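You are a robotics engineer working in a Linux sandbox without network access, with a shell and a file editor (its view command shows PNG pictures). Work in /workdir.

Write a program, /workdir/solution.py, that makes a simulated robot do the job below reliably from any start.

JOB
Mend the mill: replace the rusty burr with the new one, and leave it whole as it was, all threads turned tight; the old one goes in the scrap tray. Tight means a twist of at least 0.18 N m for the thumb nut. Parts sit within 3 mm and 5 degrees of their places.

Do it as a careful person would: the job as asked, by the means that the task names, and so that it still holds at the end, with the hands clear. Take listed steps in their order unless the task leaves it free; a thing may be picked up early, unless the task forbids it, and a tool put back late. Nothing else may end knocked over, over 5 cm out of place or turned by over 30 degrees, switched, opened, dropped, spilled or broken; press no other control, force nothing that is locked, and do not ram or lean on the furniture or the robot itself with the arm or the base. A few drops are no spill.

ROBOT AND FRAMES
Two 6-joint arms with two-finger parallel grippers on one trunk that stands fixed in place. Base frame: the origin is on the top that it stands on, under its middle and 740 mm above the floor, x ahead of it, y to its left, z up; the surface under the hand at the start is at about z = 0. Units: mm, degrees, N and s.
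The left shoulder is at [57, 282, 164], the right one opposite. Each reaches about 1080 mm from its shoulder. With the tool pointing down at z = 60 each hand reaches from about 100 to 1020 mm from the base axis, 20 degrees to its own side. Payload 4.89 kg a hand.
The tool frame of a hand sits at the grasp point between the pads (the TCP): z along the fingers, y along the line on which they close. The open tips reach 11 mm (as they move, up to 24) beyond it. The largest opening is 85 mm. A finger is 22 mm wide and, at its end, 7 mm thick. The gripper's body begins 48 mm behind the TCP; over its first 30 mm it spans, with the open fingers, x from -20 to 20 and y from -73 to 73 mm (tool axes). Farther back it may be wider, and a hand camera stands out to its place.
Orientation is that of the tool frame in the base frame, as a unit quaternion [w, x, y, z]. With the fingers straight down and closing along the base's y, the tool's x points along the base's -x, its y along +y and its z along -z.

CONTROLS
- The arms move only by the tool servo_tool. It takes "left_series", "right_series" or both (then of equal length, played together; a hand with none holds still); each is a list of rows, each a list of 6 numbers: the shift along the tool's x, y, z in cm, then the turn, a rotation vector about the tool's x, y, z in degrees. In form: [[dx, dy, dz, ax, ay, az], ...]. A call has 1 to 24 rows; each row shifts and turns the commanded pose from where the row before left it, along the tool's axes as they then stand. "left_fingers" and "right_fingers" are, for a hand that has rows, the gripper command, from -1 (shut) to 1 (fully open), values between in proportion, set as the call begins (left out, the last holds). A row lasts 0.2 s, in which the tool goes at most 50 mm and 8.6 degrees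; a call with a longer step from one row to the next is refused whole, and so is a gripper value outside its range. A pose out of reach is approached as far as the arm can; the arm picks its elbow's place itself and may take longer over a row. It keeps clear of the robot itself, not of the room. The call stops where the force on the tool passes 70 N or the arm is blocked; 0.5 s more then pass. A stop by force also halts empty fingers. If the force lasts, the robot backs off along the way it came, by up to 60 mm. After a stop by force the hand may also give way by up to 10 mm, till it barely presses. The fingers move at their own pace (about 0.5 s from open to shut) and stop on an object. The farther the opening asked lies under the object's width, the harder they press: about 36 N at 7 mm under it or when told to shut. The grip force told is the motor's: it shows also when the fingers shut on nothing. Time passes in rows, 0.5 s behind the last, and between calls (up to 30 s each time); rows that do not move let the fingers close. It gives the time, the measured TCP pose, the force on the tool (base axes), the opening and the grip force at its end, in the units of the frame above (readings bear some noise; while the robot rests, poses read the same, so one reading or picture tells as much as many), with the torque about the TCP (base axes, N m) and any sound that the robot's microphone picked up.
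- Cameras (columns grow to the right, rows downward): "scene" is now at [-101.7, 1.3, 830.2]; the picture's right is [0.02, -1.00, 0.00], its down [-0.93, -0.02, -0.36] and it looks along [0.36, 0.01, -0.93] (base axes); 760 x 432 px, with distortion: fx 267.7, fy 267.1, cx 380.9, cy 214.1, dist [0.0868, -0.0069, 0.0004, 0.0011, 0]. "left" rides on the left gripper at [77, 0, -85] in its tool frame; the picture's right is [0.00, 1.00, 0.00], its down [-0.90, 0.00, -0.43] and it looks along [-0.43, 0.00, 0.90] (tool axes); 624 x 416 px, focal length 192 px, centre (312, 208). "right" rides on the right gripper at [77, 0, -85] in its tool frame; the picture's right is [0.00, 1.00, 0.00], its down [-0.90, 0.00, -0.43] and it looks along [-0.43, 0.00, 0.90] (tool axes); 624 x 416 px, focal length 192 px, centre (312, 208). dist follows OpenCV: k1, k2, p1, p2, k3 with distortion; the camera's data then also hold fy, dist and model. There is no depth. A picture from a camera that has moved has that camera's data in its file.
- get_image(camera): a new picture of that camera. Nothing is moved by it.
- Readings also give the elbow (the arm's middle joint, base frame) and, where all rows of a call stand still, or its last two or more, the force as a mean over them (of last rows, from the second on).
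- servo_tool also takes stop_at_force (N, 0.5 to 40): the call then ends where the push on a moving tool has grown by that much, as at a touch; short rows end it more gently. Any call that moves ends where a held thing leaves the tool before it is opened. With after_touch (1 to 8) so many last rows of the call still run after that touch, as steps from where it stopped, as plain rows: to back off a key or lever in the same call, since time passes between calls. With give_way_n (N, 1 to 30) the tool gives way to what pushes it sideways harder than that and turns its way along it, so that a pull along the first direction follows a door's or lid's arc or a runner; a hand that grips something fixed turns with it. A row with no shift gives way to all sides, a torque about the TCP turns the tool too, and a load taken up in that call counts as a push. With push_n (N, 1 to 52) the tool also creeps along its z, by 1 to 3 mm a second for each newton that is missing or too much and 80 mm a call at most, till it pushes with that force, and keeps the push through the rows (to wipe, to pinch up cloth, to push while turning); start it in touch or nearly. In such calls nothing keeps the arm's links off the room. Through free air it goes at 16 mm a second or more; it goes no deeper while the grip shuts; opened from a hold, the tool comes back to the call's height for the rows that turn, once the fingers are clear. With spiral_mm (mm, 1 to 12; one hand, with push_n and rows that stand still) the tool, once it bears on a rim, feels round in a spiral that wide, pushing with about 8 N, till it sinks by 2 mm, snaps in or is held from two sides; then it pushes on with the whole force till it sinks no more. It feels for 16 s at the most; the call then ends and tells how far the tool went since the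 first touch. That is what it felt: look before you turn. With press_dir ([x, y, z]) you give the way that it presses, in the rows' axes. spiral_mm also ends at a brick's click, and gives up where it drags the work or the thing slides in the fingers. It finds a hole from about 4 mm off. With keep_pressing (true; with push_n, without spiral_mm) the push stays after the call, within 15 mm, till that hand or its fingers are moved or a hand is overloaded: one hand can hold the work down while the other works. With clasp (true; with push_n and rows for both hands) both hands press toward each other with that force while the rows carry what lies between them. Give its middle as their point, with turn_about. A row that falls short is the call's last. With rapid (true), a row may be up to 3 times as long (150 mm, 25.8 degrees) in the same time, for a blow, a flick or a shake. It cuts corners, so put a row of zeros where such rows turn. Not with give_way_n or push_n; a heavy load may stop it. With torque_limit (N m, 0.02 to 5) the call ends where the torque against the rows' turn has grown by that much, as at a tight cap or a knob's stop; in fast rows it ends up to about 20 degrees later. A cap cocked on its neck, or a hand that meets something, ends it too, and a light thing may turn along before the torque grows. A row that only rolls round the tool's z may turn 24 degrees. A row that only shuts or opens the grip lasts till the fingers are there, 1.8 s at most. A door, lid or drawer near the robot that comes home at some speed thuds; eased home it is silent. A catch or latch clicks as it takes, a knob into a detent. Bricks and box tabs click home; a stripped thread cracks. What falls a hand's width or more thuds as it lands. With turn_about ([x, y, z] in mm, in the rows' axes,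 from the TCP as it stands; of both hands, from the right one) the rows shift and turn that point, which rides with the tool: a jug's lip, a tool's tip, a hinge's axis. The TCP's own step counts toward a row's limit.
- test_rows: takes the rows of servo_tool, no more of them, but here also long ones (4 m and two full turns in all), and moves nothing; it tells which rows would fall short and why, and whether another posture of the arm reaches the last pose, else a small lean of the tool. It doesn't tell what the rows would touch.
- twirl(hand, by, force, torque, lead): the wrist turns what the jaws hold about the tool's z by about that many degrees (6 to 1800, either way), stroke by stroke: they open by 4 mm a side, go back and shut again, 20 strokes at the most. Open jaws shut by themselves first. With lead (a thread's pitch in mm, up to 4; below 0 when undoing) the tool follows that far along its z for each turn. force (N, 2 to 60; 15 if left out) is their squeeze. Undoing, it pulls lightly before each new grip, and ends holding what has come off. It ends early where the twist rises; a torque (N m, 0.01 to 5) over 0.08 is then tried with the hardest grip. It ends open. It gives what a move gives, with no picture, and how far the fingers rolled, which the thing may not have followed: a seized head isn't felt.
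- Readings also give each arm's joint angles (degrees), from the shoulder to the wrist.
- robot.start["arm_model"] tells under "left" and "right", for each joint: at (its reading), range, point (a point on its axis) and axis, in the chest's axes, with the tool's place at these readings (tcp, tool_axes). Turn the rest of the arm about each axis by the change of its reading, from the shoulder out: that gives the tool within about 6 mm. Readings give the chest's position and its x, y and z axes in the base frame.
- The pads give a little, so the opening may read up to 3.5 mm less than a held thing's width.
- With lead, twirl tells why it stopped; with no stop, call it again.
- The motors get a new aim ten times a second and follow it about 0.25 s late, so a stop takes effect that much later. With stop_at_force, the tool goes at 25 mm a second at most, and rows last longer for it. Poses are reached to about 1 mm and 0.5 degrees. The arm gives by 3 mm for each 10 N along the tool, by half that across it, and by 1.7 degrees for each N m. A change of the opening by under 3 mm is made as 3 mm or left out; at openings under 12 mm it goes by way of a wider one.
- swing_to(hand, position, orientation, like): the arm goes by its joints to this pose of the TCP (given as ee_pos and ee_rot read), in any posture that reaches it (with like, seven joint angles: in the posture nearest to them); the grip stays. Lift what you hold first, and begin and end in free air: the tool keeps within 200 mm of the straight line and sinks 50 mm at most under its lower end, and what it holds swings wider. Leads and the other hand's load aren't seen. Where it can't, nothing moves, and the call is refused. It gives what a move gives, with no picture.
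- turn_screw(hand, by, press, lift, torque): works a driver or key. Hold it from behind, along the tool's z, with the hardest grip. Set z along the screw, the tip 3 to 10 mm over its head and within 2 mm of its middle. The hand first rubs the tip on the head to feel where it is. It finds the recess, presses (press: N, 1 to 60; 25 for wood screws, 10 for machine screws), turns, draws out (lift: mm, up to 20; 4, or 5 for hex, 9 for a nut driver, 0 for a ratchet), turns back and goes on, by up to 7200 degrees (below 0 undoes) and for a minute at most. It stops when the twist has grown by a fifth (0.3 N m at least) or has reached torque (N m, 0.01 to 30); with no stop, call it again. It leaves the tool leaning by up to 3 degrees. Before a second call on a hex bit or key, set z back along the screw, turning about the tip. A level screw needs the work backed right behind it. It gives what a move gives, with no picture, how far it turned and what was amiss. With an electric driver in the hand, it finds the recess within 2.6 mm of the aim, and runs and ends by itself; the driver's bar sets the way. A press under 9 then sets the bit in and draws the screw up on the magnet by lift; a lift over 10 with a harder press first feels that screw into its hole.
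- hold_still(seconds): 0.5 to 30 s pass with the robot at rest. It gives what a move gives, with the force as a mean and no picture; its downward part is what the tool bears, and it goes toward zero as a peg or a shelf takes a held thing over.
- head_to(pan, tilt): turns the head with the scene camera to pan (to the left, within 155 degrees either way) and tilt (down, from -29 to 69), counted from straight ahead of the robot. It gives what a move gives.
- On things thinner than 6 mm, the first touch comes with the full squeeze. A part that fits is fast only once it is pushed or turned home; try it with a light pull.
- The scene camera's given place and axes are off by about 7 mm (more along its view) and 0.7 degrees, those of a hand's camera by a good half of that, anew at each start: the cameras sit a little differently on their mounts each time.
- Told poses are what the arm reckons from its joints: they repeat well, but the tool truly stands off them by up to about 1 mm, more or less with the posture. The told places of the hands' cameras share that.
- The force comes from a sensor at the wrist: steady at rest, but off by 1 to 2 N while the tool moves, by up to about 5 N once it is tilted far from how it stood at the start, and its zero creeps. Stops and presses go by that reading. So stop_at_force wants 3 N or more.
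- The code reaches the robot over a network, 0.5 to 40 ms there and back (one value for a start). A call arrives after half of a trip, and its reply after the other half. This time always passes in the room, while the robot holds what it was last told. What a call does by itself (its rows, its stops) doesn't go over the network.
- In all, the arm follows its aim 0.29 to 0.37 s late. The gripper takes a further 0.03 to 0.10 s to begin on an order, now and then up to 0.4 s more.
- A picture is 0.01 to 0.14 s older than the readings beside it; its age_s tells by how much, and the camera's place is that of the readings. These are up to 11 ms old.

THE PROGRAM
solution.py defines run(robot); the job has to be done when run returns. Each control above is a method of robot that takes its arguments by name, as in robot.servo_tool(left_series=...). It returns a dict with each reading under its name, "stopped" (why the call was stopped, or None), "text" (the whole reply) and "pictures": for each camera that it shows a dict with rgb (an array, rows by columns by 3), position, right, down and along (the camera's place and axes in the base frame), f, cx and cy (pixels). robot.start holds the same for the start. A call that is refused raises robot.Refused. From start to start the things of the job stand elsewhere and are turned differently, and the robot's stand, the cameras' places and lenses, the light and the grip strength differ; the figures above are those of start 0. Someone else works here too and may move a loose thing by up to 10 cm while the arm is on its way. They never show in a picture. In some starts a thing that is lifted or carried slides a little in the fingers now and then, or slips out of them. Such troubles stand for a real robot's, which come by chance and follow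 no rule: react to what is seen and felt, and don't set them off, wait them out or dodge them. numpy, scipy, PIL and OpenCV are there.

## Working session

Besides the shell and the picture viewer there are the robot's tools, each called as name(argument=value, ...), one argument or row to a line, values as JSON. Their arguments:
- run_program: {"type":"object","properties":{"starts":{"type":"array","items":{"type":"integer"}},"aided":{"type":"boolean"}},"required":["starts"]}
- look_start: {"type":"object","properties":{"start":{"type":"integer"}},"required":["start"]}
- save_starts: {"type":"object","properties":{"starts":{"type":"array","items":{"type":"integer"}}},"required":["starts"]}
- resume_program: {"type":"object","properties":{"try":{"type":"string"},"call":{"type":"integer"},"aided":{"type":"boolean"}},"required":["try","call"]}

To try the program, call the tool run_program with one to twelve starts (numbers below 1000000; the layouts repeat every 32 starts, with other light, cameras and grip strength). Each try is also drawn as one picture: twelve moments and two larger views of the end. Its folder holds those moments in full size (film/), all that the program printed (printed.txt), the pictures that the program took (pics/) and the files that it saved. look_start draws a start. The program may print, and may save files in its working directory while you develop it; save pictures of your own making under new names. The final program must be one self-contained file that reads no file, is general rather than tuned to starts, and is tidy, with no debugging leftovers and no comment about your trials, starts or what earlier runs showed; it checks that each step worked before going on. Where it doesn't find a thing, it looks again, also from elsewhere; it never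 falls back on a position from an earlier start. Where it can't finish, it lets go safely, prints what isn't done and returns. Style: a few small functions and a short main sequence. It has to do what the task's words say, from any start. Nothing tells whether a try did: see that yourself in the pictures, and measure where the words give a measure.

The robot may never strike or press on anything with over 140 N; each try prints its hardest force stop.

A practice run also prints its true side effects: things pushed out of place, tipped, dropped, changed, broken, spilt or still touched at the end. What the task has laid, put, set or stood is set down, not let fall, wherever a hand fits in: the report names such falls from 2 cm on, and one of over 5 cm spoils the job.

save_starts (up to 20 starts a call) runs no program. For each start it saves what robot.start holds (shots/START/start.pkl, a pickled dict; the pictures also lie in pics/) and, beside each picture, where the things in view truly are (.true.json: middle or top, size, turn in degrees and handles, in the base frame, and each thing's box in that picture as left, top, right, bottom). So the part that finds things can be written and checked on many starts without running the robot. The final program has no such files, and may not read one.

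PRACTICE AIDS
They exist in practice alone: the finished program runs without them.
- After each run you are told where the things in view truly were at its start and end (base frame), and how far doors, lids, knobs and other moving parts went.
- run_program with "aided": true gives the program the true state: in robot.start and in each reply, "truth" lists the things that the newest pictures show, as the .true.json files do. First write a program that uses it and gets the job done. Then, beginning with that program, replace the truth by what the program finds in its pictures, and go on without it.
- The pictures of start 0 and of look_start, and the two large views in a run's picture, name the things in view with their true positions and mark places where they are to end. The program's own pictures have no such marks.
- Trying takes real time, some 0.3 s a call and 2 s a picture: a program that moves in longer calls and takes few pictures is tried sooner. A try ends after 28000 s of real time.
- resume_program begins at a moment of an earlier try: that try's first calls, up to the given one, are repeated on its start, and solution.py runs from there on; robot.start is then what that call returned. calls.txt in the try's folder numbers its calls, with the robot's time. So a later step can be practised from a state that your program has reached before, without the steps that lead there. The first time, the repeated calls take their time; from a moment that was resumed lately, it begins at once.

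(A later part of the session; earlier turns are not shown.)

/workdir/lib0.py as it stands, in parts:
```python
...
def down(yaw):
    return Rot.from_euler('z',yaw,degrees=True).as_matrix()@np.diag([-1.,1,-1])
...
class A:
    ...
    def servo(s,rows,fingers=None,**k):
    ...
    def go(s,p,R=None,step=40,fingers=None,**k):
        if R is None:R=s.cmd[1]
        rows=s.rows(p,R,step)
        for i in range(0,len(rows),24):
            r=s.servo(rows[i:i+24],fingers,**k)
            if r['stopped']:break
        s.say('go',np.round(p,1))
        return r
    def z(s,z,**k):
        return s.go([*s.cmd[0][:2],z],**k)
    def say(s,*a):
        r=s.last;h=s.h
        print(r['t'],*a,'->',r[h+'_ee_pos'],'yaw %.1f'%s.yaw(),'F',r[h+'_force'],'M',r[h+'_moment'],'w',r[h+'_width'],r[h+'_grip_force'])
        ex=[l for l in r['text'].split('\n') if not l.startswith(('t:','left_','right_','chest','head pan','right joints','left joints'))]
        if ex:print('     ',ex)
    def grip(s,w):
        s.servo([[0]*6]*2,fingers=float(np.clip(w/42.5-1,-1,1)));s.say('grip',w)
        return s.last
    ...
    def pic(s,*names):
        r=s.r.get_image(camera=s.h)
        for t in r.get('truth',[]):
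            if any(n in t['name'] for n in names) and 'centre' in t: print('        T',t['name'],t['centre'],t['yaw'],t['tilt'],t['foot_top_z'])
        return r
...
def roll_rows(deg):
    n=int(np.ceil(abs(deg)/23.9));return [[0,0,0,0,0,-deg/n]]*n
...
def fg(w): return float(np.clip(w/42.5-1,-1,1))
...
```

resume_program(
  try="runs/013_start0",
  call=179,
  aided=true,
)

```text
start 0: the program ran to its end; ended at 380 s after 25 calls; force stops 0; side effects: mill nut1 is still touched; picture: runs/014_start0/film.png
truly, at the start (base frame, mm): mill body middle [190.0, 32.0, 58.0], turned -86.0 degrees; new burr middle [260.0, -162.0, 31.0], turned -71.0 degrees; cone shaft middle [190.0, 31.0, 113.0], turned -86.0 degrees; red hopper middle [190.0, 32.0, 121.0], turned -86.0 degrees; mill crank middle [192.0, -7.0, 164.0], turned -86.0 degrees; thumb nut middle [185.0, 97.0, 114.0], turned -86.0 degrees; thumb nut middle [194.0, -34.0, 114.0], turned -86.0 degrees; rusty burr middle [190.0, 32.0, 89.0], turned -86.0 degrees; scrap tray top [214.0, 309.0, 4.0], turned -82.0 degrees; leaflet middle [431.0, 154.0, 133.0], turned -89.0 degrees; scrap tray middle [214.0, 309.0, 14.0], turned -82.0 degrees
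truly, at the end (base frame, mm): mill body middle [189.0, 31.0, 58.0], turned -86.0 degrees; new burr middle [190.0, 32.0, 89.0], turned -86.0 degrees; cone shaft middle [190.0, 31.0, 113.0], turned -86.0 degrees; red hopper middle [190.0, 32.0, 121.0], turned -86.0 degrees; mill crank middle [143.0, -158.0, 18.0], turned -86.0 degrees; thumb nut middle [281.0, -84.0, 10.0], turned -9.0 degrees; thumb nut middle [194.0, -35.0, 114.0], turned 91.0 degrees; rusty burr middle [215.0, 309.0, 15.0], turned -86.0 degrees; scrap tray top [214.0, 309.0, 4.0], turned -82.0 degrees; maple block middle [259.0, -162.0, 10.0], turned -71.0 degrees; leaflet middle [431.0, 154.0, 133.0], turned -89.0 degrees; scrap tray middle [214.0, 309.0, 14.0], turned -82.0 degrees; hinge pin middle [282.0, -387.0, 21.0], turned -90.0 degrees; pin rest middle [285.0, -415.0, 11.0], turned -90.0 degrees; hinge pin middle [282.0, -443.0, 21.0], turned -90.0 degrees; red knob middle [197.0, -460.0, 18.0], turned 90.0 degrees
, -34.0, 138.5] yaw -145.2 F [-0.4, 0.2, 0.8] M [-0.04, -0.04, 0.0] w 34.9 0.0
355.2 shut [ 0.59 -0.75  1.24] -> [194.4, -34.2, 138.6] yaw -145.2 F [0.8, -1.4, 1.8] M [-0.09, -0.11, -0.01] w 25.6 35.7
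359.2 turn -> [194.1, -34.4, 137.4] yaw -80.3 F [0.0, 0.3, 0.7] M [-0.01, -0.02, -0.05] w 25.2 35.8
363.1 back -> [194.1, -34.2, 137.0] yaw -145.2 F [-0.6, 0.4, 0.7] M [-0.07, -0.09, -0.02] w 35.6 0.0
364.3 shut [ 0.28 -1.64  1.19] -> [194.1, -34.6, 136.6] yaw -145.1 F [0.9, -2.4, 1.0] M [-0.01, -0.08, -0.02] w 25.2 35.7
369.9 turn -> [194.2, -34.6, 136.2] yaw -80.1 F [-0.2, 0.6, -1.7] M [0.0, -0.11, -0.02] w 25.2 35.4
374.6 back -> [194.2, -34.1, 136.6] yaw -145.2 F [-0.4, 0.7, 0.9] M [-0.14, -0.07, 0.0] w 35.1 0.0
375.8 shut [-0.25 -0.14  1.16] -> [194.3, -34.3, 136.7] yaw -145.2 F [-0.1, -0.3, 1.3] M [-0.13, -0.13, -0.01] w 25.6 35.5
377.6 turn -> [194.1, -34.9, 136.5] yaw 107.2 F [-0.9, 1.0, 0.5] M [-0.04, -0.05, -0.32] w 25.2 35.4
      ['stopped in row 7 (right hand): the torque grew by the amount asked; the commanded pose is now the measured one']
        T mill body [189.0, 31.0, 58.0] -86.0 0 [0.0, 115.0]
        T thumb nut [281.0, -84.0, 10.0] -9.0 0 [0.0, 20.0]
        T thumb nut [194.0, -35.0, 114.0] 91.0 0 [104.0, 124.0]
t: 377.6
left_ee_pos: [385.1, 277.7, 370.7]
left_ee_rot: [0.0, 0.0, 1.0, 0.0]
left_force: [-0.1, 0.2, 0.5]
left_moment: [-0.03, -0.02, -0.01]
left_width: 85.3
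left_grip_force: 0.1
left_joint angles: [1.4, -22.1, 0.0, 104.0, 81.9, 90.0, 1.4]
left_elbow: [-100.0, 417.3, 557.9]
right_ee_pos: [194.1, -34.9, 136.5]
right_ee_rot: [0.001, 0.805, -0.593, 0.0]
right_force: [-0.9, 1.0, 0.5]
right_moment: [-0.04, -0.05, -0.32]
right_width: 25.2
right_grip_force: 35.4
right_joint angles: [51.6, -6.4, 0.0, 128.4, 121.9, 89.9, -55.6]
right_elbow: [24.9, -453.0, 586.0]
right joints allow a turn about the tool's z of: [230.0, -110.0]
chest position: [-0.1, 0.1, 164.1]
chest axes: [[1.0, 0.0, 0.0], [0.0, 1.0, 0.0], [0.0, 0.0, 1.0]]
head pan, tilt: [1.3, 69.1]
stopped in row 7 (right hand): the torque grew by the amount asked; the commanded pose is now the measured one
378.9 step -> [194.1, -34.9, 136.5] yaw 106.6 F [-0.1, 0.3, 0.7] M [-0.05, -0.1, 0.17] w 25.2 35.3
380.1 step -> [194.1, -34.8, 136.5] yaw 104.4 F [-1.3, -0.7, 2.1] M [0.0, -0.16, 0.34] w 25.2 35.7
        T mill body [189.0, 31.0, 58.0] -86.0 0 [0.0, 115.0]
        T thumb nut [281.0, -84.0, 10.0] -9.0 0 [0.0, 20.0]
        T thumb nut [194.0, -35.0, 114.0] 91.0 0 [104.0, 124.0]
```

```bash
cd /workdir; grep -v "^left\|^right\|^chest" runs/014_start0/printed.txt | cut -c1-240; tail -1 runs/014_start0/calls.txt
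```

```text
313.1 back -> [194.0, -33.9, 140.8] yaw -145.3 F [-0.4, 0.2, 1.1] M [-0.02, -0.07, 0.01] w 35.1 0.0
314.3 shut [-0.38 -0.13  1.2 ] -> [194.3, -34.3, 140.9] yaw -145.4 F [-0.6, 0.3, 1.0] M [-0.06, -0.09, -0.02] w 25.6 35.4
320.3 turn -> [194.1, -34.5, 140.0] yaw -80.0 F [-0.2, 0.8, -2.0] M [-0.04, -0.07, -0.02] w 25.6 36.2
325.0 back -> [194.2, -34.2, 140.2] yaw -145.4 F [-0.6, 0.1, 1.1] M [-0.04, -0.11, -0.03] w 35.6 0.0
326.2 shut [ 0.11 -0.74  1.28] -> [194.4, -34.4, 140.2] yaw -145.4 F [0.7, -1.0, 1.4] M [-0.07, -0.06, -0.04] w 26.0 35.6
331.8 turn -> [194.0, -34.2, 139.4] yaw -80.2 F [-0.3, -0.2, 0.8] M [0.0, -0.04, 0.01] w 26.0 35.4
335.6 back -> [194.1, -33.9, 139.5] yaw -145.3 F [-0.5, 0.3, 0.5] M [-0.06, -0.07, 0.0] w 34.9 0.1
336.9 shut [-0.37 -0.18  0.6 ] -> [194.3, -34.2, 139.5] yaw -145.3 F [-0.6, 0.1, 0.5] M [-0.08, -0.11, -0.01] w 26.0 35.7
340.9 turn -> [194.0, -34.2, 139.0] yaw -80.4 F [0.2, 0.1, 0.5] M [0.11, -0.11, 0.0] w 26.0 35.9
344.7 back -> [194.1, -33.9, 139.4] yaw -145.0 F [-0.5, -0.4, 0.4] M [0.04, -0.07, -0.02] w 34.9 0.1
345.9 shut [ 0.37 -1.38  0.68] -> [194.4, -34.2, 139.4] yaw -145.0 F [0.7, -1.8, 0.7] M [-0.01, -0.14, -0.03] w 26.0 35.4
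350.4 turn -> [194.0, -34.2, 138.5] yaw -80.3 F [-0.3, -0.1, 0.8] M [-0.04, -0.06, 0.01] w 26.0 35.9
354.0 back -> [194.1, -34.0, 138.5] yaw -145.2 F [-0.4, 0.2, 0.8] M [-0.04, -0.04, 0.0] w 34.9 0.0
355.2 shut [ 0.59 -0.75  1.24] -> [194.4, -34.2, 138.6] yaw -145.2 F [0.8, -1.4, 1.8] M [-0.09, -0.11, -0.01] w 25.6 35.7
359.2 turn -> [194.1, -34.4, 137.4] yaw -80.3 F [0.0, 0.3, 0.7] M [-0.01, -0.02, -0.05] w 25.2 35.8
363.1 back -> [194.1, -34.2, 137.0] yaw -145.2 F [-0.6, 0.4, 0.7] M [-0.07, -0.09, -0.02] w 35.6 0.0
364.3 shut [ 0.28 -1.64  1.19] -> [194.1, -34.6, 136.6] yaw -145.1 F [0.9, -2.4, 1.0] M [-0.01, -0.08, -0.02] w 25.2 35.7
369.9 turn -> [194.2, -34.6, 136.2] yaw -80.1 F [-0.2, 0.6, -1.7] M [0.0, -0.11, -0.02] w 25.2 35.4
374.6 back -> [194.2, -34.1, 136.6] yaw -145.2 F [-0.4, 0.7, 0.9] M [-0.14, -0.07, 0.0] w 35.1 0.0
375.8 shut [-0.25 -0.14  1.16] -> [194.3, -34.3, 136.7] yaw -145.2 F [-0.1, -0.3, 1.3] M [-0.13, -0.13, -0.01] w 25.6 35.5
377.6 turn -> [194.1, -34.9, 136.5] yaw 107.2 F [-0.9, 1.0, 0.5] M [-0.04, -0.05, -0.32] w 25.2 35.4
      ['stopped in row 7 (right hand): the torque grew by the amount asked; the commanded pose is now the measured one']
        T mill body [189.0, 31.0, 58.0] -86.0 0 [0.0, 115.0]
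        T thumb nut [281.0, -84.0, 10.0] -9.0 0 [0.0, 20.0]
        T thumb nut [194.0, -35.0, 114.0] 91.0 0 [104.0, 124.0]
t: 377.6
head pan, tilt: [1.3, 69.1]
stopped in row 7 (right hand): the torque grew by the amount asked; the commanded pose is now the measured one
378.9 step -> [194.1, -34.9, 136.5] yaw 106.6 F [-0.1, 0.3, 0.7] M [-0.05, -0.1, 0.17] w 25.2 35.3
380.1 step -> [194.1, -34.8, 136.5] yaw 104.4 F [-1.3, -0.7, 2.1] M [0.0, -0.16, 0.34] w 25.2 35.7
        T mill body [189.0, 31.0, 58.0] -86.0 0 [0.0, 115.0]
        T thumb nut [281.0, -84.0, 10.0] -9.0 0 [0.0, 20.0]
        T thumb nut [194.0, -35.0, 114.0] 91.0 0 [104.0, 124.0]
204 380.1 s get_image
```

```bash
cd /workdir; cat > e1.py <<'E'
def run(robot):
    import time
    a=A(robot,'right')
    lo,hi=-80,215
    C=np.array([189.6,31.6]);psi=-86;u=np.array([np.cos(np.radians(psi)),np.sin(np.radians(psi))]);th=psi+180
    a.grip(36);a.z(200)
    N=C-66*u+[1.0,0.5]
    a.go([280.8,-84.5,200],down(th));a.z(32.5);a.grip(0);a.z(200);a.go([*N,200],down(170));a.go([*N,160],down(215));a.z(135,step=2,stop_at_force=5);a.pic('nut')
    a.z(a.cmd[0][2]-1)
    r=a.servo(roll_rows(-295),torque_limit=0.1);a.say('first');a.pic('nut')
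    for k in range(7):
        a.servo(Z+roll_rows(hi-lo)+[[0,0,(hi-lo)/3600,0,0,0]],fingers=fg(33));a.say('back')
        if k==6:break
        r=a.servo(Z+roll_rows(lo-hi),fingers=-1,torque_limit=0.08);a.say('turn')
        if r['stopped']: break
    a.servo(Z*2,fingers=-1)
    a.pic('nut','body')
    r=a.servo(roll_rows(-60));a.say('60')
    n=0
    for k in range(30):
        r=a.servo([[0,0,0,0,0,4]]+Z*1);a.say('step')
        n+=abs(r['right_moment'][2])>0.25
        if n>7: break
    a.pic('nut','body')
    a.grip(36);a.z(200)
E
cat lib0.py e1.py > solution.py
```

```text
(no output)
```

resume_program(
  try="runs/014_start0",
  call=204,
  aided=true,
)

```text
start 0: the program ran to its end; ended at 493 s after 62 calls; force stops 0; side effects: none; picture: runs/015_start0/film.png
truly, at the start (base frame, mm): mill body middle [190.0, 32.0, 58.0], turned -86.0 degrees; new burr middle [260.0, -162.0, 31.0], turned -71.0 degrees; cone shaft middle [190.0, 31.0, 113.0], turned -86.0 degrees; red hopper middle [190.0, 32.0, 121.0], turned -86.0 degrees; mill crank middle [192.0, -7.0, 164.0], turned -86.0 degrees; thumb nut middle [185.0, 97.0, 114.0], turned -86.0 degrees; thumb nut middle [194.0, -34.0, 114.0], turned -86.0 degrees; rusty burr middle [190.0, 32.0, 89.0], turned -86.0 degrees; scrap tray top [214.0, 309.0, 4.0], turned -82.0 degrees; leaflet middle [431.0, 154.0, 133.0], turned -89.0 degrees; scrap tray middle [214.0, 309.0, 14.0], turned -82.0 degrees
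truly, at the end (base frame, mm): mill body middle [190.0, 32.0, 58.0], turned -86.0 degrees; new burr middle [190.0, 32.0, 89.0], turned -86.0 degrees; cone shaft middle [190.0, 32.0, 113.0], turned -86.0 degrees; red hopper middle [190.0, 32.0, 121.0], turned -86.0 degrees; mill crank middle [143.0, -158.0, 18.0], turned -86.0 degrees; thumb nut middle [185.0, 97.0, 115.0], turned 21.0 degrees; thumb nut middle [194.0, -34.0, 114.0], turned 91.0 degrees; rusty burr middle [215.0, 309.0, 15.0], turned -86.0 degrees; scrap tray top [214.0, 309.0, 4.0], turned -82.0 degrees; leaflet middle [431.0, 154.0, 133.0], turned -89.0 degrees; scrap tray middle [214.0, 309.0, 14.0], turned -82.0 degrees; maple block middle [259.0, -162.0, 10.0], turned -71.0 degrees
 M [-0.18, 0.08, 0.03] w 25.2 35.7
470.2 step -> [186.0, 96.4, 139.8] yaw 114.7 F [-3.8, -4.0, 1.4] M [-0.14, -0.08, 0.01] w 25.2 35.9
471.2 step -> [185.9, 96.4, 139.7] yaw 110.8 F [-3.2, -7.1, 2.4] M [-0.22, 0.02, 0.02] w 25.2 35.5
472.3 step -> [185.8, 96.5, 139.7] yaw 106.5 F [-3.9, -6.6, 2.3] M [-0.28, -0.07, 0.02] w 25.2 35.3
473.3 step -> [185.7, 96.4, 139.7] yaw 102.7 F [-3.9, -6.9, 2.2] M [-0.24, -0.05, 0.03] w 25.2 36.2
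474.3 step -> [185.6, 96.4, 139.7] yaw 98.6 F [-4.0, -7.1, 2.5] M [-0.24, -0.12, -0.01] w 25.2 35.5
475.3 step -> [185.5, 96.3, 139.9] yaw 94.8 F [-4.3, -7.3, 3.1] M [-0.19, -0.1, 0.02] w 25.2 36.2
476.4 step -> [185.4, 96.3, 139.9] yaw 90.9 F [-4.6, -6.9, 2.4] M [-0.26, -0.15, 0.03] w 25.2 35.9
477.4 step -> [185.4, 96.3, 139.9] yaw 86.6 F [-4.0, -6.7, 2.3] M [-0.25, -0.06, 0.02] w 25.2 35.9
478.4 step -> [185.2, 96.3, 139.9] yaw 82.8 F [-3.8, -6.9, 2.8] M [-0.22, 0.13, 0.01] w 25.2 35.8
479.4 step -> [185.2, 96.4, 139.9] yaw 78.6 F [-3.8, -7.0, 2.6] M [-0.23, -0.02, 0.02] w 25.2 36.1
480.4 step -> [185.2, 96.3, 139.8] yaw 75.1 F [-6.7, -3.5, 2.1] M [-0.21, -0.02, -0.02] w 25.2 36.2
481.5 step -> [185.1, 96.4, 139.8] yaw 70.8 F [-6.7, -3.1, 2.4] M [-0.16, -0.03, 0.03] w 25.2 35.5
482.5 step -> [185.0, 96.4, 139.8] yaw 66.6 F [-6.3, -4.3, 1.9] M [0.07, 0.19, 0.01] w 25.2 35.8
483.5 step -> [185.0, 96.5, 139.8] yaw 62.8 F [-5.7, -4.2, 2.2] M [0.02, 0.27, 0.0] w 25.2 35.5
484.5 step -> [185.1, 96.6, 139.7] yaw 58.7 F [-6.3, -4.1, 2.1] M [0.02, 0.2, -0.02] w 25.2 36.6
485.6 step -> [185.1, 96.7, 139.7] yaw 54.7 F [-6.3, -4.2, 2.0] M [0.03, 0.16, 0.03] w 25.2 35.3
486.6 step -> [185.0, 96.7, 139.7] yaw 50.9 F [-6.3, -4.3, 2.2] M [0.02, 0.19, 0.0] w 25.2 35.6
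487.6 step -> [185.0, 96.8, 139.6] yaw 46.7 F [-6.3, -4.2, 2.1] M [0.04, 0.18, 0.0] w 25.2 36.2
488.6 step -> [185.0, 96.8, 139.6] yaw 42.9 F [-6.1, -4.5, 2.1] M [0.07, 0.22, 0.04] w 25.2 35.7
489.6 step -> [184.9, 96.9, 139.6] yaw 38.7 F [-6.1, -4.2, 2.1] M [0.07, 0.18, 0.02] w 25.2 35.6
490.6 step -> [184.9, 96.9, 139.6] yaw 34.6 F [-6.2, -4.7, 2.7] M [0.07, 0.16, 0.0] w 25.2 35.6
        T mill body [190.0, 32.0, 58.0] -86.0 0 [0.0, 115.0]
        T thumb nut [185.0, 97.0, 115.0] 21.0 0 [105.0, 125.0]
        T thumb nut [194.0, -34.0, 114.0] 91.0 0 [104.0, 124.0]
492.3 grip 36 -> [184.9, 96.9, 139.6] yaw 34.6 F [-0.5, -0.3, 1.2] M [0.03, -0.08, -0.02] w 36.4 0.1
493.4 go [186.   97.9 200. ] -> [186.9, 97.8, 201.2] yaw 34.6 F [-0.2, 0.2, 0.1] M [-0.05, -0.03, -0.04] w 36.4 0.1
```

```bash
cd /workdir; grep -v "^left\|^right\|^chest" runs/015_start0/printed.txt | cut -c1-200; tail -1 runs/015_start0/calls.txt
```

```text
381.4 grip 36 -> [194.3, -34.9, 136.5] yaw 103.8 F [-0.5, -0.1, 0.8] M [0.01, -0.09, -0.01] w 36.4 0.0
382.4 go [194.3 -34.9 200. ] -> [193.8, -35.3, 200.2] yaw 103.8 F [-0.2, 0.3, 0.0] M [-0.06, -0.01, -0.03] w 36.4 0.0
383.7 go [280.8 -84.5 200. ] -> [280.2, -85.7, 200.4] yaw 93.7 F [-0.9, 0.5, 0.6] M [-0.12, -0.15, -0.01] w 36.4 0.1
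385.4 go [280.8 -84.5  32.5] -> [279.9, -85.1, 32.2] yaw 93.7 F [-0.4, 0.4, 1.0] M [-0.07, -0.07, 0.0] w 36.4 0.1
386.6 grip 0 -> [279.9, -85.1, 33.1] yaw 93.7 F [-0.6, 0.3, 0.6] M [-0.06, -0.1, -0.02] w 25.2 35.6
388.2 go [280.8 -84.5 200. ] -> [279.7, -85.8, 200.4] yaw 93.7 F [-0.3, -0.5, -0.6] M [0.04, -0.05, -0.01] w 25.2 35.4
390.8 go [186.   97.9 200. ] -> [186.1, 98.3, 199.8] yaw 169.7 F [-0.5, -0.3, 0.3] M [0.02, -0.08, -0.01] w 25.2 35.4
392.6 go [186.   97.9 160. ] -> [186.5, 97.9, 159.4] yaw -145.6 F [-0.2, 0.0, 0.3] M [-0.03, -0.05, 0.0] w 25.2 35.5
395.2 go [186.   97.9 135. ] -> [186.4, 98.0, 145.8] yaw -145.7 F [-0.4, 0.2, 0.1] M [-0.05, -0.06, -0.01] w 25.2 35.7
      ["stopped in row 10 (right hand): the force on the tool changed by as much as was asked; the commanded pose now lies on the row's line, as far along as the tool got"]
        T thumb nut [185.0, 97.0, 123.0] 111.0 2 [113.0, 134.0]
        T thumb nut [194.0, -35.0, 114.0] 91.0 0 [104.0, 124.0]
396.0 go [186.   97.9 144.8] -> [186.1, 97.8, 144.6] yaw -145.7 F [-1.4, -0.1, 0.0] M [-0.02, -0.1, 0.0] w 25.2 36.5
399.2 first -> [185.9, 97.1, 145.1] yaw -80.5 F [-3.0, -0.9, -0.2] M [-0.11, 0.04, 0.01] w 25.2 36.0
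        T thumb nut [186.0, 97.0, 123.0] 175.0 5 [111.0, 134.0]
        T thumb nut [194.0, -34.0, 114.0] 91.0 0 [104.0, 124.0]
403.5 back -> [186.7, 97.5, 144.0] yaw -145.4 F [-0.5, -0.2, 1.0] M [0.0, -0.06, -0.02] w 33.2 0.1
409.3 turn -> [185.1, 98.3, 143.7] yaw -80.6 F [-6.0, -0.1, 0.6] M [0.04, 0.06, 0.03] w 25.2 36.0
413.5 back -> [186.6, 97.8, 143.3] yaw -145.4 F [-0.5, 0.1, 1.0] M [-0.03, -0.06, -0.01] w 33.6 0.1
419.4 turn -> [185.3, 98.7, 142.8] yaw -80.6 F [-6.2, 3.7, 0.7] M [0.09, -0.05, 0.01] w 25.6 35.7
423.7 back -> [186.7, 97.6, 142.3] yaw -145.1 F [-1.0, 0.4, 0.7] M [-0.08, -0.13, 0.01] w 32.8 0.1
427.3 turn -> [185.1, 98.8, 141.7] yaw -80.8 F [-5.7, 4.3, 0.3] M [0.2, -0.01, 0.0] w 26.0 35.9
431.5 back -> [186.9, 97.7, 142.5] yaw -145.4 F [-0.5, 0.0, -0.2] M [-0.02, -0.07, 0.0] w 32.8 0.0
435.9 turn -> [185.1, 98.8, 141.4] yaw -80.5 F [-5.3, 3.7, 1.0] M [0.14, -0.07, 0.0] w 26.0 36.1
440.2 back -> [186.9, 98.1, 140.9] yaw -145.2 F [-0.3, -0.2, 1.0] M [0.01, -0.04, -0.03] w 32.8 0.2
445.4 turn -> [185.2, 98.8, 140.4] yaw -80.6 F [-5.5, 4.7, 0.2] M [0.05, 0.09, 0.01] w 26.0 35.6
449.7 back -> [187.1, 97.9, 139.9] yaw -145.6 F [-0.9, -0.1, 0.5] M [0.01, -0.12, 0.0] w 32.8 0.1
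453.3 turn -> [185.4, 98.2, 139.5] yaw -80.3 F [-5.6, 3.9, 0.9] M [0.09, -0.09, 0.01] w 25.2 36.1
457.5 back -> [186.6, 98.1, 139.8] yaw -145.2 F [-0.5, -0.3, 1.1] M [0.02, -0.05, 0.0] w 33.2 0.0
        T mill body [190.0, 32.0, 58.0] -86.0 0 [0.0, 115.0]
        T thumb nut [185.0, 97.0, 115.0] -158.0 0 [105.0, 125.0]
        T thumb nut [194.0, -34.0, 114.0] 91.0 0 [104.0, 124.0]
460.0 60 -> [186.8, 96.9, 139.9] yaw 154.8 F [-1.5, -5.1, 3.8] M [-0.05, -0.07, 0.01] w 25.2 35.8
461.0 step -> [186.7, 96.8, 139.9] yaw 150.9 F [-1.3, -3.7, 1.5] M [0.01, -0.13, 0.02] w 25.2 35.4
462.1 step -> [186.7, 96.7, 139.9] yaw 146.6 F [-1.1, -3.7, 1.6] M [-0.06, -0.08, 0.01] w 25.2 36.1
463.1 step -> [186.7, 96.6, 139.9] yaw 142.7 F [-0.4, -3.4, 1.9] M [-0.24, 0.0, 0.01] w 25.2 36.1
464.1 step -> [186.6, 96.6, 139.9] yaw 138.9 F [-0.8, -4.0, 1.9] M [0.01, -0.06, -0.02] w 25.2 35.5
465.1 step -> [186.5, 96.5, 139.8] yaw 134.6 F [-0.6, -3.9, 1.3] M [-0.14, -0.05, 0.0] w 25.2 35.7
466.1 step -> [186.5, 96.4, 139.8] yaw 130.7 F [-0.7, -3.4, 1.2] M [-0.1, -0.08, 0.02] w 25.2 35.3
467.2 step -> [186.4, 96.4, 139.8] yaw 126.8 F [-0.5, -3.6, 1.1] M [-0.1, -0.02, 0.03] w 25.2 35.7
468.2 step -> [186.1, 96.4, 139.8] yaw 122.8 F [-3.5, -3.8, 2.2] M [-0.18, 0.13, 0.03] w 25.2 35.4
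469.2 step -> [186.0, 96.4, 139.8] yaw 118.6 F [-3.6, -3.6, 1.9] M [-0.18, 0.08, 0.03] w 25.2 35.7
470.2 step -> [186.0, 96.4, 139.8] yaw 114.7 F [-3.8, -4.0, 1.4] M [-0.14, -0.08, 0.01] w 25.2 35.9
471.2 step -> [185.9, 96.4, 139.7] yaw 110.8 F [-3.2, -7.1, 2.4] M [-0.22, 0.02, 0.02] w 25.2 35.5
472.3 step -> [185.8, 96.5, 139.7] yaw 106.5 F [-3.9, -6.6, 2.3] M [-0.28, -0.07, 0.02] w 25.2 35.3
473.3 step -> [185.7, 96.4, 139.7] yaw 102.7 F [-3.9, -6.9, 2.2] M [-0.24, -0.05, 0.03] w 25.2 36.2
474.3 step -> [185.6, 96.4, 139.7] yaw 98.6 F [-4.0, -7.1, 2.5] M [-0.24, -0.12, -0.01] w 25.2 35.5
475.3 step -> [185.5, 96.3, 139.9] yaw 94.8 F [-4.3, -7.3, 3.1] M [-0.19, -0.1, 0.02] w 25.2 36.2
476.4 step -> [185.4, 96.3, 139.9] yaw 90.9 F [-4.6, -6.9, 2.4] M [-0.26, -0.15, 0.03] w 25.2 35.9
477.4 step -> [185.4, 96.3, 139.9] yaw 86.6 F [-4.0, -6.7, 2.3] M [-0.25, -0.06, 0.02] w 25.2 35.9
478.4 step -> [185.2, 96.3, 139.9] yaw 82.8 F [-3.8, -6.9, 2.8] M [-0.22, 0.13, 0.01] w 25.2 35.8
479.4 step -> [185.2, 96.4, 139.9] yaw 78.6 F [-3.8, -7.0, 2.6] M [-0.23, -0.02, 0.02] w 25.2 36.1
480.4 step -> [185.2, 96.3, 139.8] yaw 75.1 F [-6.7, -3.5, 2.1] M [-0.21, -0.02, -0.02] w 25.2 36.2
481.5 step -> [185.1, 96.4, 139.8] yaw 70.8 F [-6.7, -3.1, 2.4] M [-0.16, -0.03, 0.03] w 25.2 35.5
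482.5 step -> [185.0, 96.4, 139.8] yaw 66.6 F [-6.3, -4.3, 1.9] M [0.07, 0.19, 0.01] w 25.2 35.8
483.5 step -> [185.0, 96.5, 139.8] yaw 62.8 F [-5.7, -4.2, 2.2] M [0.02, 0.27, 0.0] w 25.2 35.5
484.5 step -> [185.1, 96.6, 139.7] yaw 58.7 F [-6.3, -4.1, 2.1] M [0.02, 0.2, -0.02] w 25.2 36.6
485.6 step -> [185.1, 96.7, 139.7] yaw 54.7 F [-6.3, -4.2, 2.0] M [0.03, 0.16, 0.03] w 25.2 35.3
486.6 step -> [185.0, 96.7, 139.7] yaw 50.9 F [-6.3, -4.3, 2.2] M [0.02, 0.19, 0.0] w 25.2 35.6
487.6 step -> [185.0, 96.8, 139.6] yaw 46.7 F [-6.3, -4.2, 2.1] M [0.04, 0.18, 0.0] w 25.2 36.2
488.6 step -> [185.0, 96.8, 139.6] yaw 42.9 F [-6.1, -4.5, 2.1] M [0.07, 0.22, 0.04] w 25.2 35.7
489.6 step -> [184.9, 96.9, 139.6] yaw 38.7 F [-6.1, -4.2, 2.1] M [0.07, 0.18, 0.02] w 25.2 35.6
490.6 step -> [184.9, 96.9, 139.6] yaw 34.6 F [-6.2, -4.7, 2.7] M [0.07, 0.16, 0.0] w 25.2 35.6
        T mill body [190.0, 32.0, 58.0] -86.0 0 [0.0, 115.0]
        T thumb nut [185.0, 97.0, 115.0] 21.0 0 [105.0, 125.0]
        T thumb nut [194.0, -34.0, 114.0] 91.0 0 [104.0, 124.0]
492.3 grip 36 -> [184.9, 96.9, 139.6] yaw 34.6 F [-0.5, -0.3, 1.2] M [0.03, -0.08, -0.02] w 36.4 0.1
493.4 go [186.   97.9 200. ] -> [186.9, 97.8, 201.2] yaw 34.6 F [-0.2, 0.2, 0.1] M [-0.05, -0.03, -0.04] w 36.4 0.1
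266 493.4 s servo_tool
```

```bash
cd /workdir; cat > e1.py <<'E'
def run(robot):
    import time
    a=A(robot,'right')
    lo,hi=-80,215
    C=np.array([189.7,31.6]);psi=-86;u=np.array([np.cos(np.radians(psi)),np.sin(np.radians(psi))]);th=psi+180
    N=C-66*u
    a.go([*N,200],down(120));a.go([*N,160],down(215));a.z(136);a.grip(0)
    r=a.servo(roll_rows(-185));a.say('185')
    n=0
    for k in range(25):
        r=a.servo([[0,0,0,0,0,4]]+Z*1);a.say('step')
        n+=abs(r['right_moment'][2])>0.25
        if n>6: break
    a.pic('nut','body')
    a.grip(36);a.z(200);a.pic('nut','crank')
    a.go([140,-120,200],down(th));a.pic('nut','crank');a.z(26);a.grip(0);a.z(215);a.go([*C,215]);a.pic('crank','shaft');a.z(195);a.z(168,step=2,stop_at_force=5);a.pic('crank','shaft')
E
cat lib0.py e1.py > solution.py
```

```text
(no output)
```

resume_program(
  try="runs/015_start0",
  call=266,
  aided=true,
)

```text
start 0: the program ran to its end; ended at 545 s after 40 calls; force stops 0; side effects: mill crank is still touched; picture: runs/016_start0/film.png
truly, at the start (base frame, mm): mill body middle [190.0, 32.0, 58.0], turned -86.0 degrees; new burr middle [260.0, -162.0, 31.0], turned -71.0 degrees; cone shaft middle [190.0, 31.0, 113.0], turned -86.0 degrees; red hopper middle [190.0, 32.0, 121.0], turned -86.0 degrees; mill crank middle [192.0, -7.0, 164.0], turned -86.0 degrees; thumb nut middle [185.0, 97.0, 114.0], turned -86.0 degrees; thumb nut middle [194.0, -34.0, 114.0], turned -86.0 degrees; rusty burr middle [190.0, 32.0, 89.0], turned -86.0 degrees; scrap tray top [214.0, 309.0, 4.0], turned -82.0 degrees; leaflet middle [431.0, 154.0, 133.0], turned -89.0 degrees; scrap tray middle [214.0, 309.0, 14.0], turned -82.0 degrees
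truly, at the end (base frame, mm): mill body middle [190.0, 32.0, 58.0], turned -86.0 degrees; new burr middle [190.0, 32.0, 89.0], turned -86.0 degrees; cone shaft middle [190.0, 32.0, 113.0], turned -87.0 degrees; red hopper middle [190.0, 32.0, 121.0], turned -86.0 degrees; mill crank middle [192.0, -6.0, 168.0], turned -87.0 degrees; thumb nut middle [185.0, 97.0, 114.0], turned 152.0 degrees; thumb nut middle [194.0, -34.0, 114.0], turned 91.0 degrees; rusty burr middle [215.0, 309.0, 15.0], turned -86.0 degrees; scrap tray top [214.0, 309.0, 4.0], turned -82.0 degrees; maple block middle [259.0, -162.0, 10.0], turned -71.0 degrees; leaflet middle [431.0, 154.0, 133.0], turned -89.0 degrees; scrap tray middle [214.0, 309.0, 14.0], turned -82.0 degrees
> [185.7, 97.4, 136.6] yaw -38.1 F [-0.1, 0.4, 0.4] M [0.03, -0.07, -0.04] w 25.6 36.0
525.2 step -> [185.7, 97.4, 136.6] yaw -41.7 F [0.0, -0.1, 2.9] M [-0.16, 0.05, 0.14] w 25.2 36.3
526.2 step -> [185.6, 97.5, 136.5] yaw -45.2 F [-0.2, 0.0, 1.8] M [0.07, -0.07, 0.3] w 25.2 35.6
527.3 step -> [185.6, 97.6, 136.4] yaw -49.2 F [-1.1, -0.8, 4.5] M [-0.02, -0.07, 0.35] w 25.6 35.4
528.3 step -> [185.5, 97.6, 136.4] yaw -53.4 F [-0.4, -0.3, 0.8] M [0.06, -0.13, 0.32] w 26.0 35.8
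        T mill body [190.0, 32.0, 58.0] -86.0 0 [0.0, 115.0]
        T thumb nut [185.0, 97.0, 114.0] 152.0 0 [104.0, 124.0]
        T thumb nut [194.0, -34.0, 114.0] 91.0 0 [104.0, 124.0]
529.6 grip 36 -> [185.5, 97.6, 136.3] yaw -53.9 F [-0.4, -0.2, 0.5] M [0.02, -0.08, 0.0] w 36.0 0.1
530.6 go [185.1  97.4 200. ] -> [184.9, 96.9, 200.0] yaw -53.9 F [-0.4, 0.3, 0.3] M [-0.06, -0.06, -0.02] w 36.0 0.1
        T mill crank [143.0, -158.0, 18.0] -86.0 0 [0.0, 36.0]
        T thumb nut [185.0, 97.0, 114.0] 152.0 0 [104.0, 124.0]
        T thumb nut [194.0, -34.0, 114.0] 91.0 0 [104.0, 124.0]
535.1 go [ 140 -120  200] -> [140.9, -120.3, 200.0] yaw 94.3 F [-0.6, 0.3, 0.7] M [-0.06, -0.07, -0.01] w 36.0 0.1
        T mill crank [143.0, -158.0, 18.0] -86.0 0 [0.0, 36.0]
        T thumb nut [185.0, 97.0, 114.0] 152.0 0 [104.0, 124.0]
        T thumb nut [194.0, -34.0, 114.0] 91.0 0 [104.0, 124.0]
536.7 go [ 140. -120.   26.] -> [141.2, -119.9, 25.6] yaw 94.2 F [-0.1, 0.1, 1.2] M [-0.02, -0.06, 0.0] w 36.0 0.0
538.0 grip 0 -> [141.2, -119.8, 25.6] yaw 94.1 F [-0.3, -0.1, 1.0] M [0.04, -0.02, -0.02] w 23.2 35.5
539.6 go [ 140. -120.  215.] -> [140.8, -120.5, 214.3] yaw 94.1 F [0.0, -0.2, -0.7] M [0.06, 0.0, -0.03] w 23.2 35.6
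541.0 go [189.7  31.6 215. ] -> [189.8, 31.4, 214.2] yaw 94.1 F [-0.2, -0.3, -0.3] M [0.08, -0.03, -0.02] w 23.2 35.6
        T cone shaft [190.0, 32.0, 113.0] -86.0 0 [63.0, 162.0]
        T mill crank [192.0, -7.0, 207.0] -87.0 1 [189.0, 225.0]
541.9 go [189.7  31.6 195. ] -> [189.7, 31.6, 194.7] yaw 94.1 F [-0.2, 0.0, 0.2] M [0.04, -0.04, -0.01] w 23.2 36.0
544.8 go [189.7  31.6 168. ] -> [189.9, 32.1, 175.4] yaw 94.1 F [-0.1, 0.4, -0.3] M [0.09, -0.02, -0.02] w 23.2 35.8
      ["stopped in row 12 (right hand): the force on the tool changed by as much as was asked; the commanded pose now lies on the row's line, as far along as the tool got"]
        T cone shaft [190.0, 32.0, 113.0] -87.0 0 [63.0, 162.0]
        T mill crank [192.0, -6.0, 168.0] -87.0 1 [150.0, 186.0]
```

```bash
cd /workdir; grep -v "^left\|^right\|^chest" runs/016_start0/printed.txt | cut -c1-200; tail -1 runs/016_start0/calls.txt
```

```text
496.2 go [185.1  97.4 200. ] -> [184.9, 97.8, 199.8] yaw 120.3 F [-0.3, -0.2, 0.3] M [0.0, -0.05, -0.02] w 36.4 0.1
499.2 go [185.1  97.4 160. ] -> [185.4, 97.8, 159.5] yaw -144.8 F [-0.4, 0.0, 1.0] M [-0.01, -0.05, -0.01] w 36.4 0.0
500.0 go [185.1  97.4 136. ] -> [185.3, 97.3, 135.6] yaw -145.0 F [-0.1, 0.0, 1.0] M [-0.02, -0.01, -0.01] w 36.4 0.0
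501.2 grip 0 -> [185.3, 97.2, 135.5] yaw -145.0 F [-0.5, -0.3, 1.1] M [-0.06, -0.07, 0.0] w 25.2 36.0
504.3 185 -> [185.6, 97.6, 135.3] yaw 30.4 F [-0.5, 0.3, 1.3] M [0.0, -0.12, -0.03] w 25.2 35.6
506.2 step -> [185.6, 97.6, 135.3] yaw 26.1 F [-0.4, 0.7, -2.3] M [-0.01, -0.13, 0.0] w 25.2 35.4
507.2 step -> [185.6, 97.6, 135.3] yaw 22.4 F [-0.1, 0.0, -2.6] M [0.02, -0.06, 0.01] w 25.2 36.2
508.2 step -> [185.6, 97.6, 135.3] yaw 17.9 F [-0.6, 0.1, -2.9] M [0.02, -0.14, 0.01] w 25.2 36.1
509.2 step -> [185.6, 97.5, 135.3] yaw 14.4 F [-0.4, 0.2, -2.8] M [-0.03, -0.08, 0.01] w 25.2 35.7
510.3 step -> [185.6, 97.5, 135.3] yaw 10.1 F [-0.7, -0.3, -2.7] M [0.04, -0.14, 0.02] w 25.2 36.0
511.3 step -> [185.6, 97.5, 135.3] yaw 6.4 F [-0.3, -0.4, -3.4] M [0.19, -0.15, 0.06] w 25.2 36.1
512.3 step -> [185.6, 97.5, 135.3] yaw 2.3 F [-0.4, 0.2, -4.1] M [0.13, -0.12, 0.11] w 25.2 35.4
513.3 step -> [185.6, 97.5, 135.3] yaw -1.4 F [-0.4, -0.4, -2.1] M [-0.07, -0.04, 0.16] w 25.2 35.7
514.3 step -> [185.6, 97.4, 135.3] yaw -5.2 F [0.1, 0.7, -3.5] M [-0.02, -0.01, 0.22] w 25.2 35.8
515.4 step -> [185.6, 97.4, 135.4] yaw -8.9 F [0.6, 0.6, -2.5] M [-0.1, 0.03, 0.29] w 25.2 36.1
516.4 step -> [185.6, 97.4, 135.5] yaw -13.1 F [-0.1, 0.7, -3.6] M [0.0, -0.11, 0.36] w 25.2 35.6
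517.4 step -> [185.6, 97.4, 135.6] yaw -16.9 F [0.2, -0.1, -0.4] M [0.02, -0.03, 0.39] w 25.6 35.4
518.4 step -> [185.8, 97.4, 135.9] yaw -21.2 F [-0.8, -1.1, 1.2] M [0.04, -0.07, 0.28] w 25.6 35.7
519.4 step -> [185.8, 97.4, 136.1] yaw -25.5 F [-0.6, -0.4, 0.6] M [-0.1, -0.03, 0.23] w 26.0 36.0
520.5 step -> [185.8, 97.4, 136.3] yaw -29.5 F [-0.8, -0.6, 0.6] M [-0.06, -0.09, 0.18] w 26.0 35.8
521.5 step -> [185.7, 97.4, 136.5] yaw -33.8 F [0.6, 0.3, 0.0] M [0.03, 0.04, 0.14] w 25.6 35.4
523.4 step -> [185.7, 97.4, 136.6] yaw -38.1 F [-0.1, 0.4, 0.4] M [0.03, -0.07, -0.04] w 25.6 36.0
525.2 step -> [185.7, 97.4, 136.6] yaw -41.7 F [0.0, -0.1, 2.9] M [-0.16, 0.05, 0.14] w 25.2 36.3
526.2 step -> [185.6, 97.5, 136.5] yaw -45.2 F [-0.2, 0.0, 1.8] M [0.07, -0.07, 0.3] w 25.2 35.6
527.3 step -> [185.6, 97.6, 136.4] yaw -49.2 F [-1.1, -0.8, 4.5] M [-0.02, -0.07, 0.35] w 25.6 35.4
528.3 step -> [185.5, 97.6, 136.4] yaw -53.4 F [-0.4, -0.3, 0.8] M [0.06, -0.13, 0.32] w 26.0 35.8
        T mill body [190.0, 32.0, 58.0] -86.0 0 [0.0, 115.0]
        T thumb nut [185.0, 97.0, 114.0] 152.0 0 [104.0, 124.0]
        T thumb nut [194.0, -34.0, 114.0] 91.0 0 [104.0, 124.0]
529.6 grip 36 -> [185.5, 97.6, 136.3] yaw -53.9 F [-0.4, -0.2, 0.5] M [0.02, -0.08, 0.0] w 36.0 0.1
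530.6 go [185.1  97.4 200. ] -> [184.9, 96.9, 200.0] yaw -53.9 F [-0.4, 0.3, 0.3] M [-0.06, -0.06, -0.02] w 36.0 0.1
        T mill crank [143.0, -158.0, 18.0] -86.0 0 [0.0, 36.0]
        T thumb nut [185.0, 97.0, 114.0] 152.0 0 [104.0, 124.0]
        T thumb nut [194.0, -34.0, 114.0] 91.0 0 [104.0, 124.0]
535.1 go [ 140 -120  200] -> [140.9, -120.3, 200.0] yaw 94.3 F [-0.6, 0.3, 0.7] M [-0.06, -0.07, -0.01] w 36.0 0.1
        T mill crank [143.0, -158.0, 18.0] -86.0 0 [0.0, 36.0]
        T thumb nut [185.0, 97.0, 114.0] 152.0 0 [104.0, 124.0]
        T thumb nut [194.0, -34.0, 114.0] 91.0 0 [104.0, 124.0]
536.7 go [ 140. -120.   26.] -> [141.2, -119.9, 25.6] yaw 94.2 F [-0.1, 0.1, 1.2] M [-0.02, -0.06, 0.0] w 36.0 0.0
538.0 grip 0 -> [141.2, -119.8, 25.6] yaw 94.1 F [-0.3, -0.1, 1.0] M [0.04, -0.02, -0.02] w 23.2 35.5
539.6 go [ 140. -120.  215.] -> [140.8, -120.5, 214.3] yaw 94.1 F [0.0, -0.2, -0.7] M [0.06, 0.0, -0.03] w 23.2 35.6
541.0 go [189.7  31.6 215. ] -> [189.8, 31.4, 214.2] yaw 94.1 F [-0.2, -0.3, -0.3] M [0.08, -0.03, -0.02] w 23.2 35.6
        T cone shaft [190.0, 32.0, 113.0] -86.0 0 [63.0, 162.0]
        T mill crank [192.0, -7.0, 207.0] -87.0 1 [189.0, 225.0]
541.9 go [189.7  31.6 195. ] -> [189.7, 31.6, 194.7] yaw 94.1 F [-0.2, 0.0, 0.2] M [0.04, -0.04, -0.01] w 23.2 36.0
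544.8 go [189.7  31.6 168. ] -> [189.9, 32.1, 175.4] yaw 94.1 F [-0.1, 0.4, -0.3] M [0.09, -0.02, -0.02] w 23.2 35.8
      ["stopped in row 12 (right hand): the force on the tool changed by as much as was asked; the commanded pose now lies on the row's line, as far along as the tool got"]
        T cone shaft [190.0, 32.0, 113.0] -87.0 0 [63.0, 162.0]
        T mill crank [192.0, -6.0, 168.0] -87.0 1 [150.0, 186.0]
306 544.9 s get_image
```

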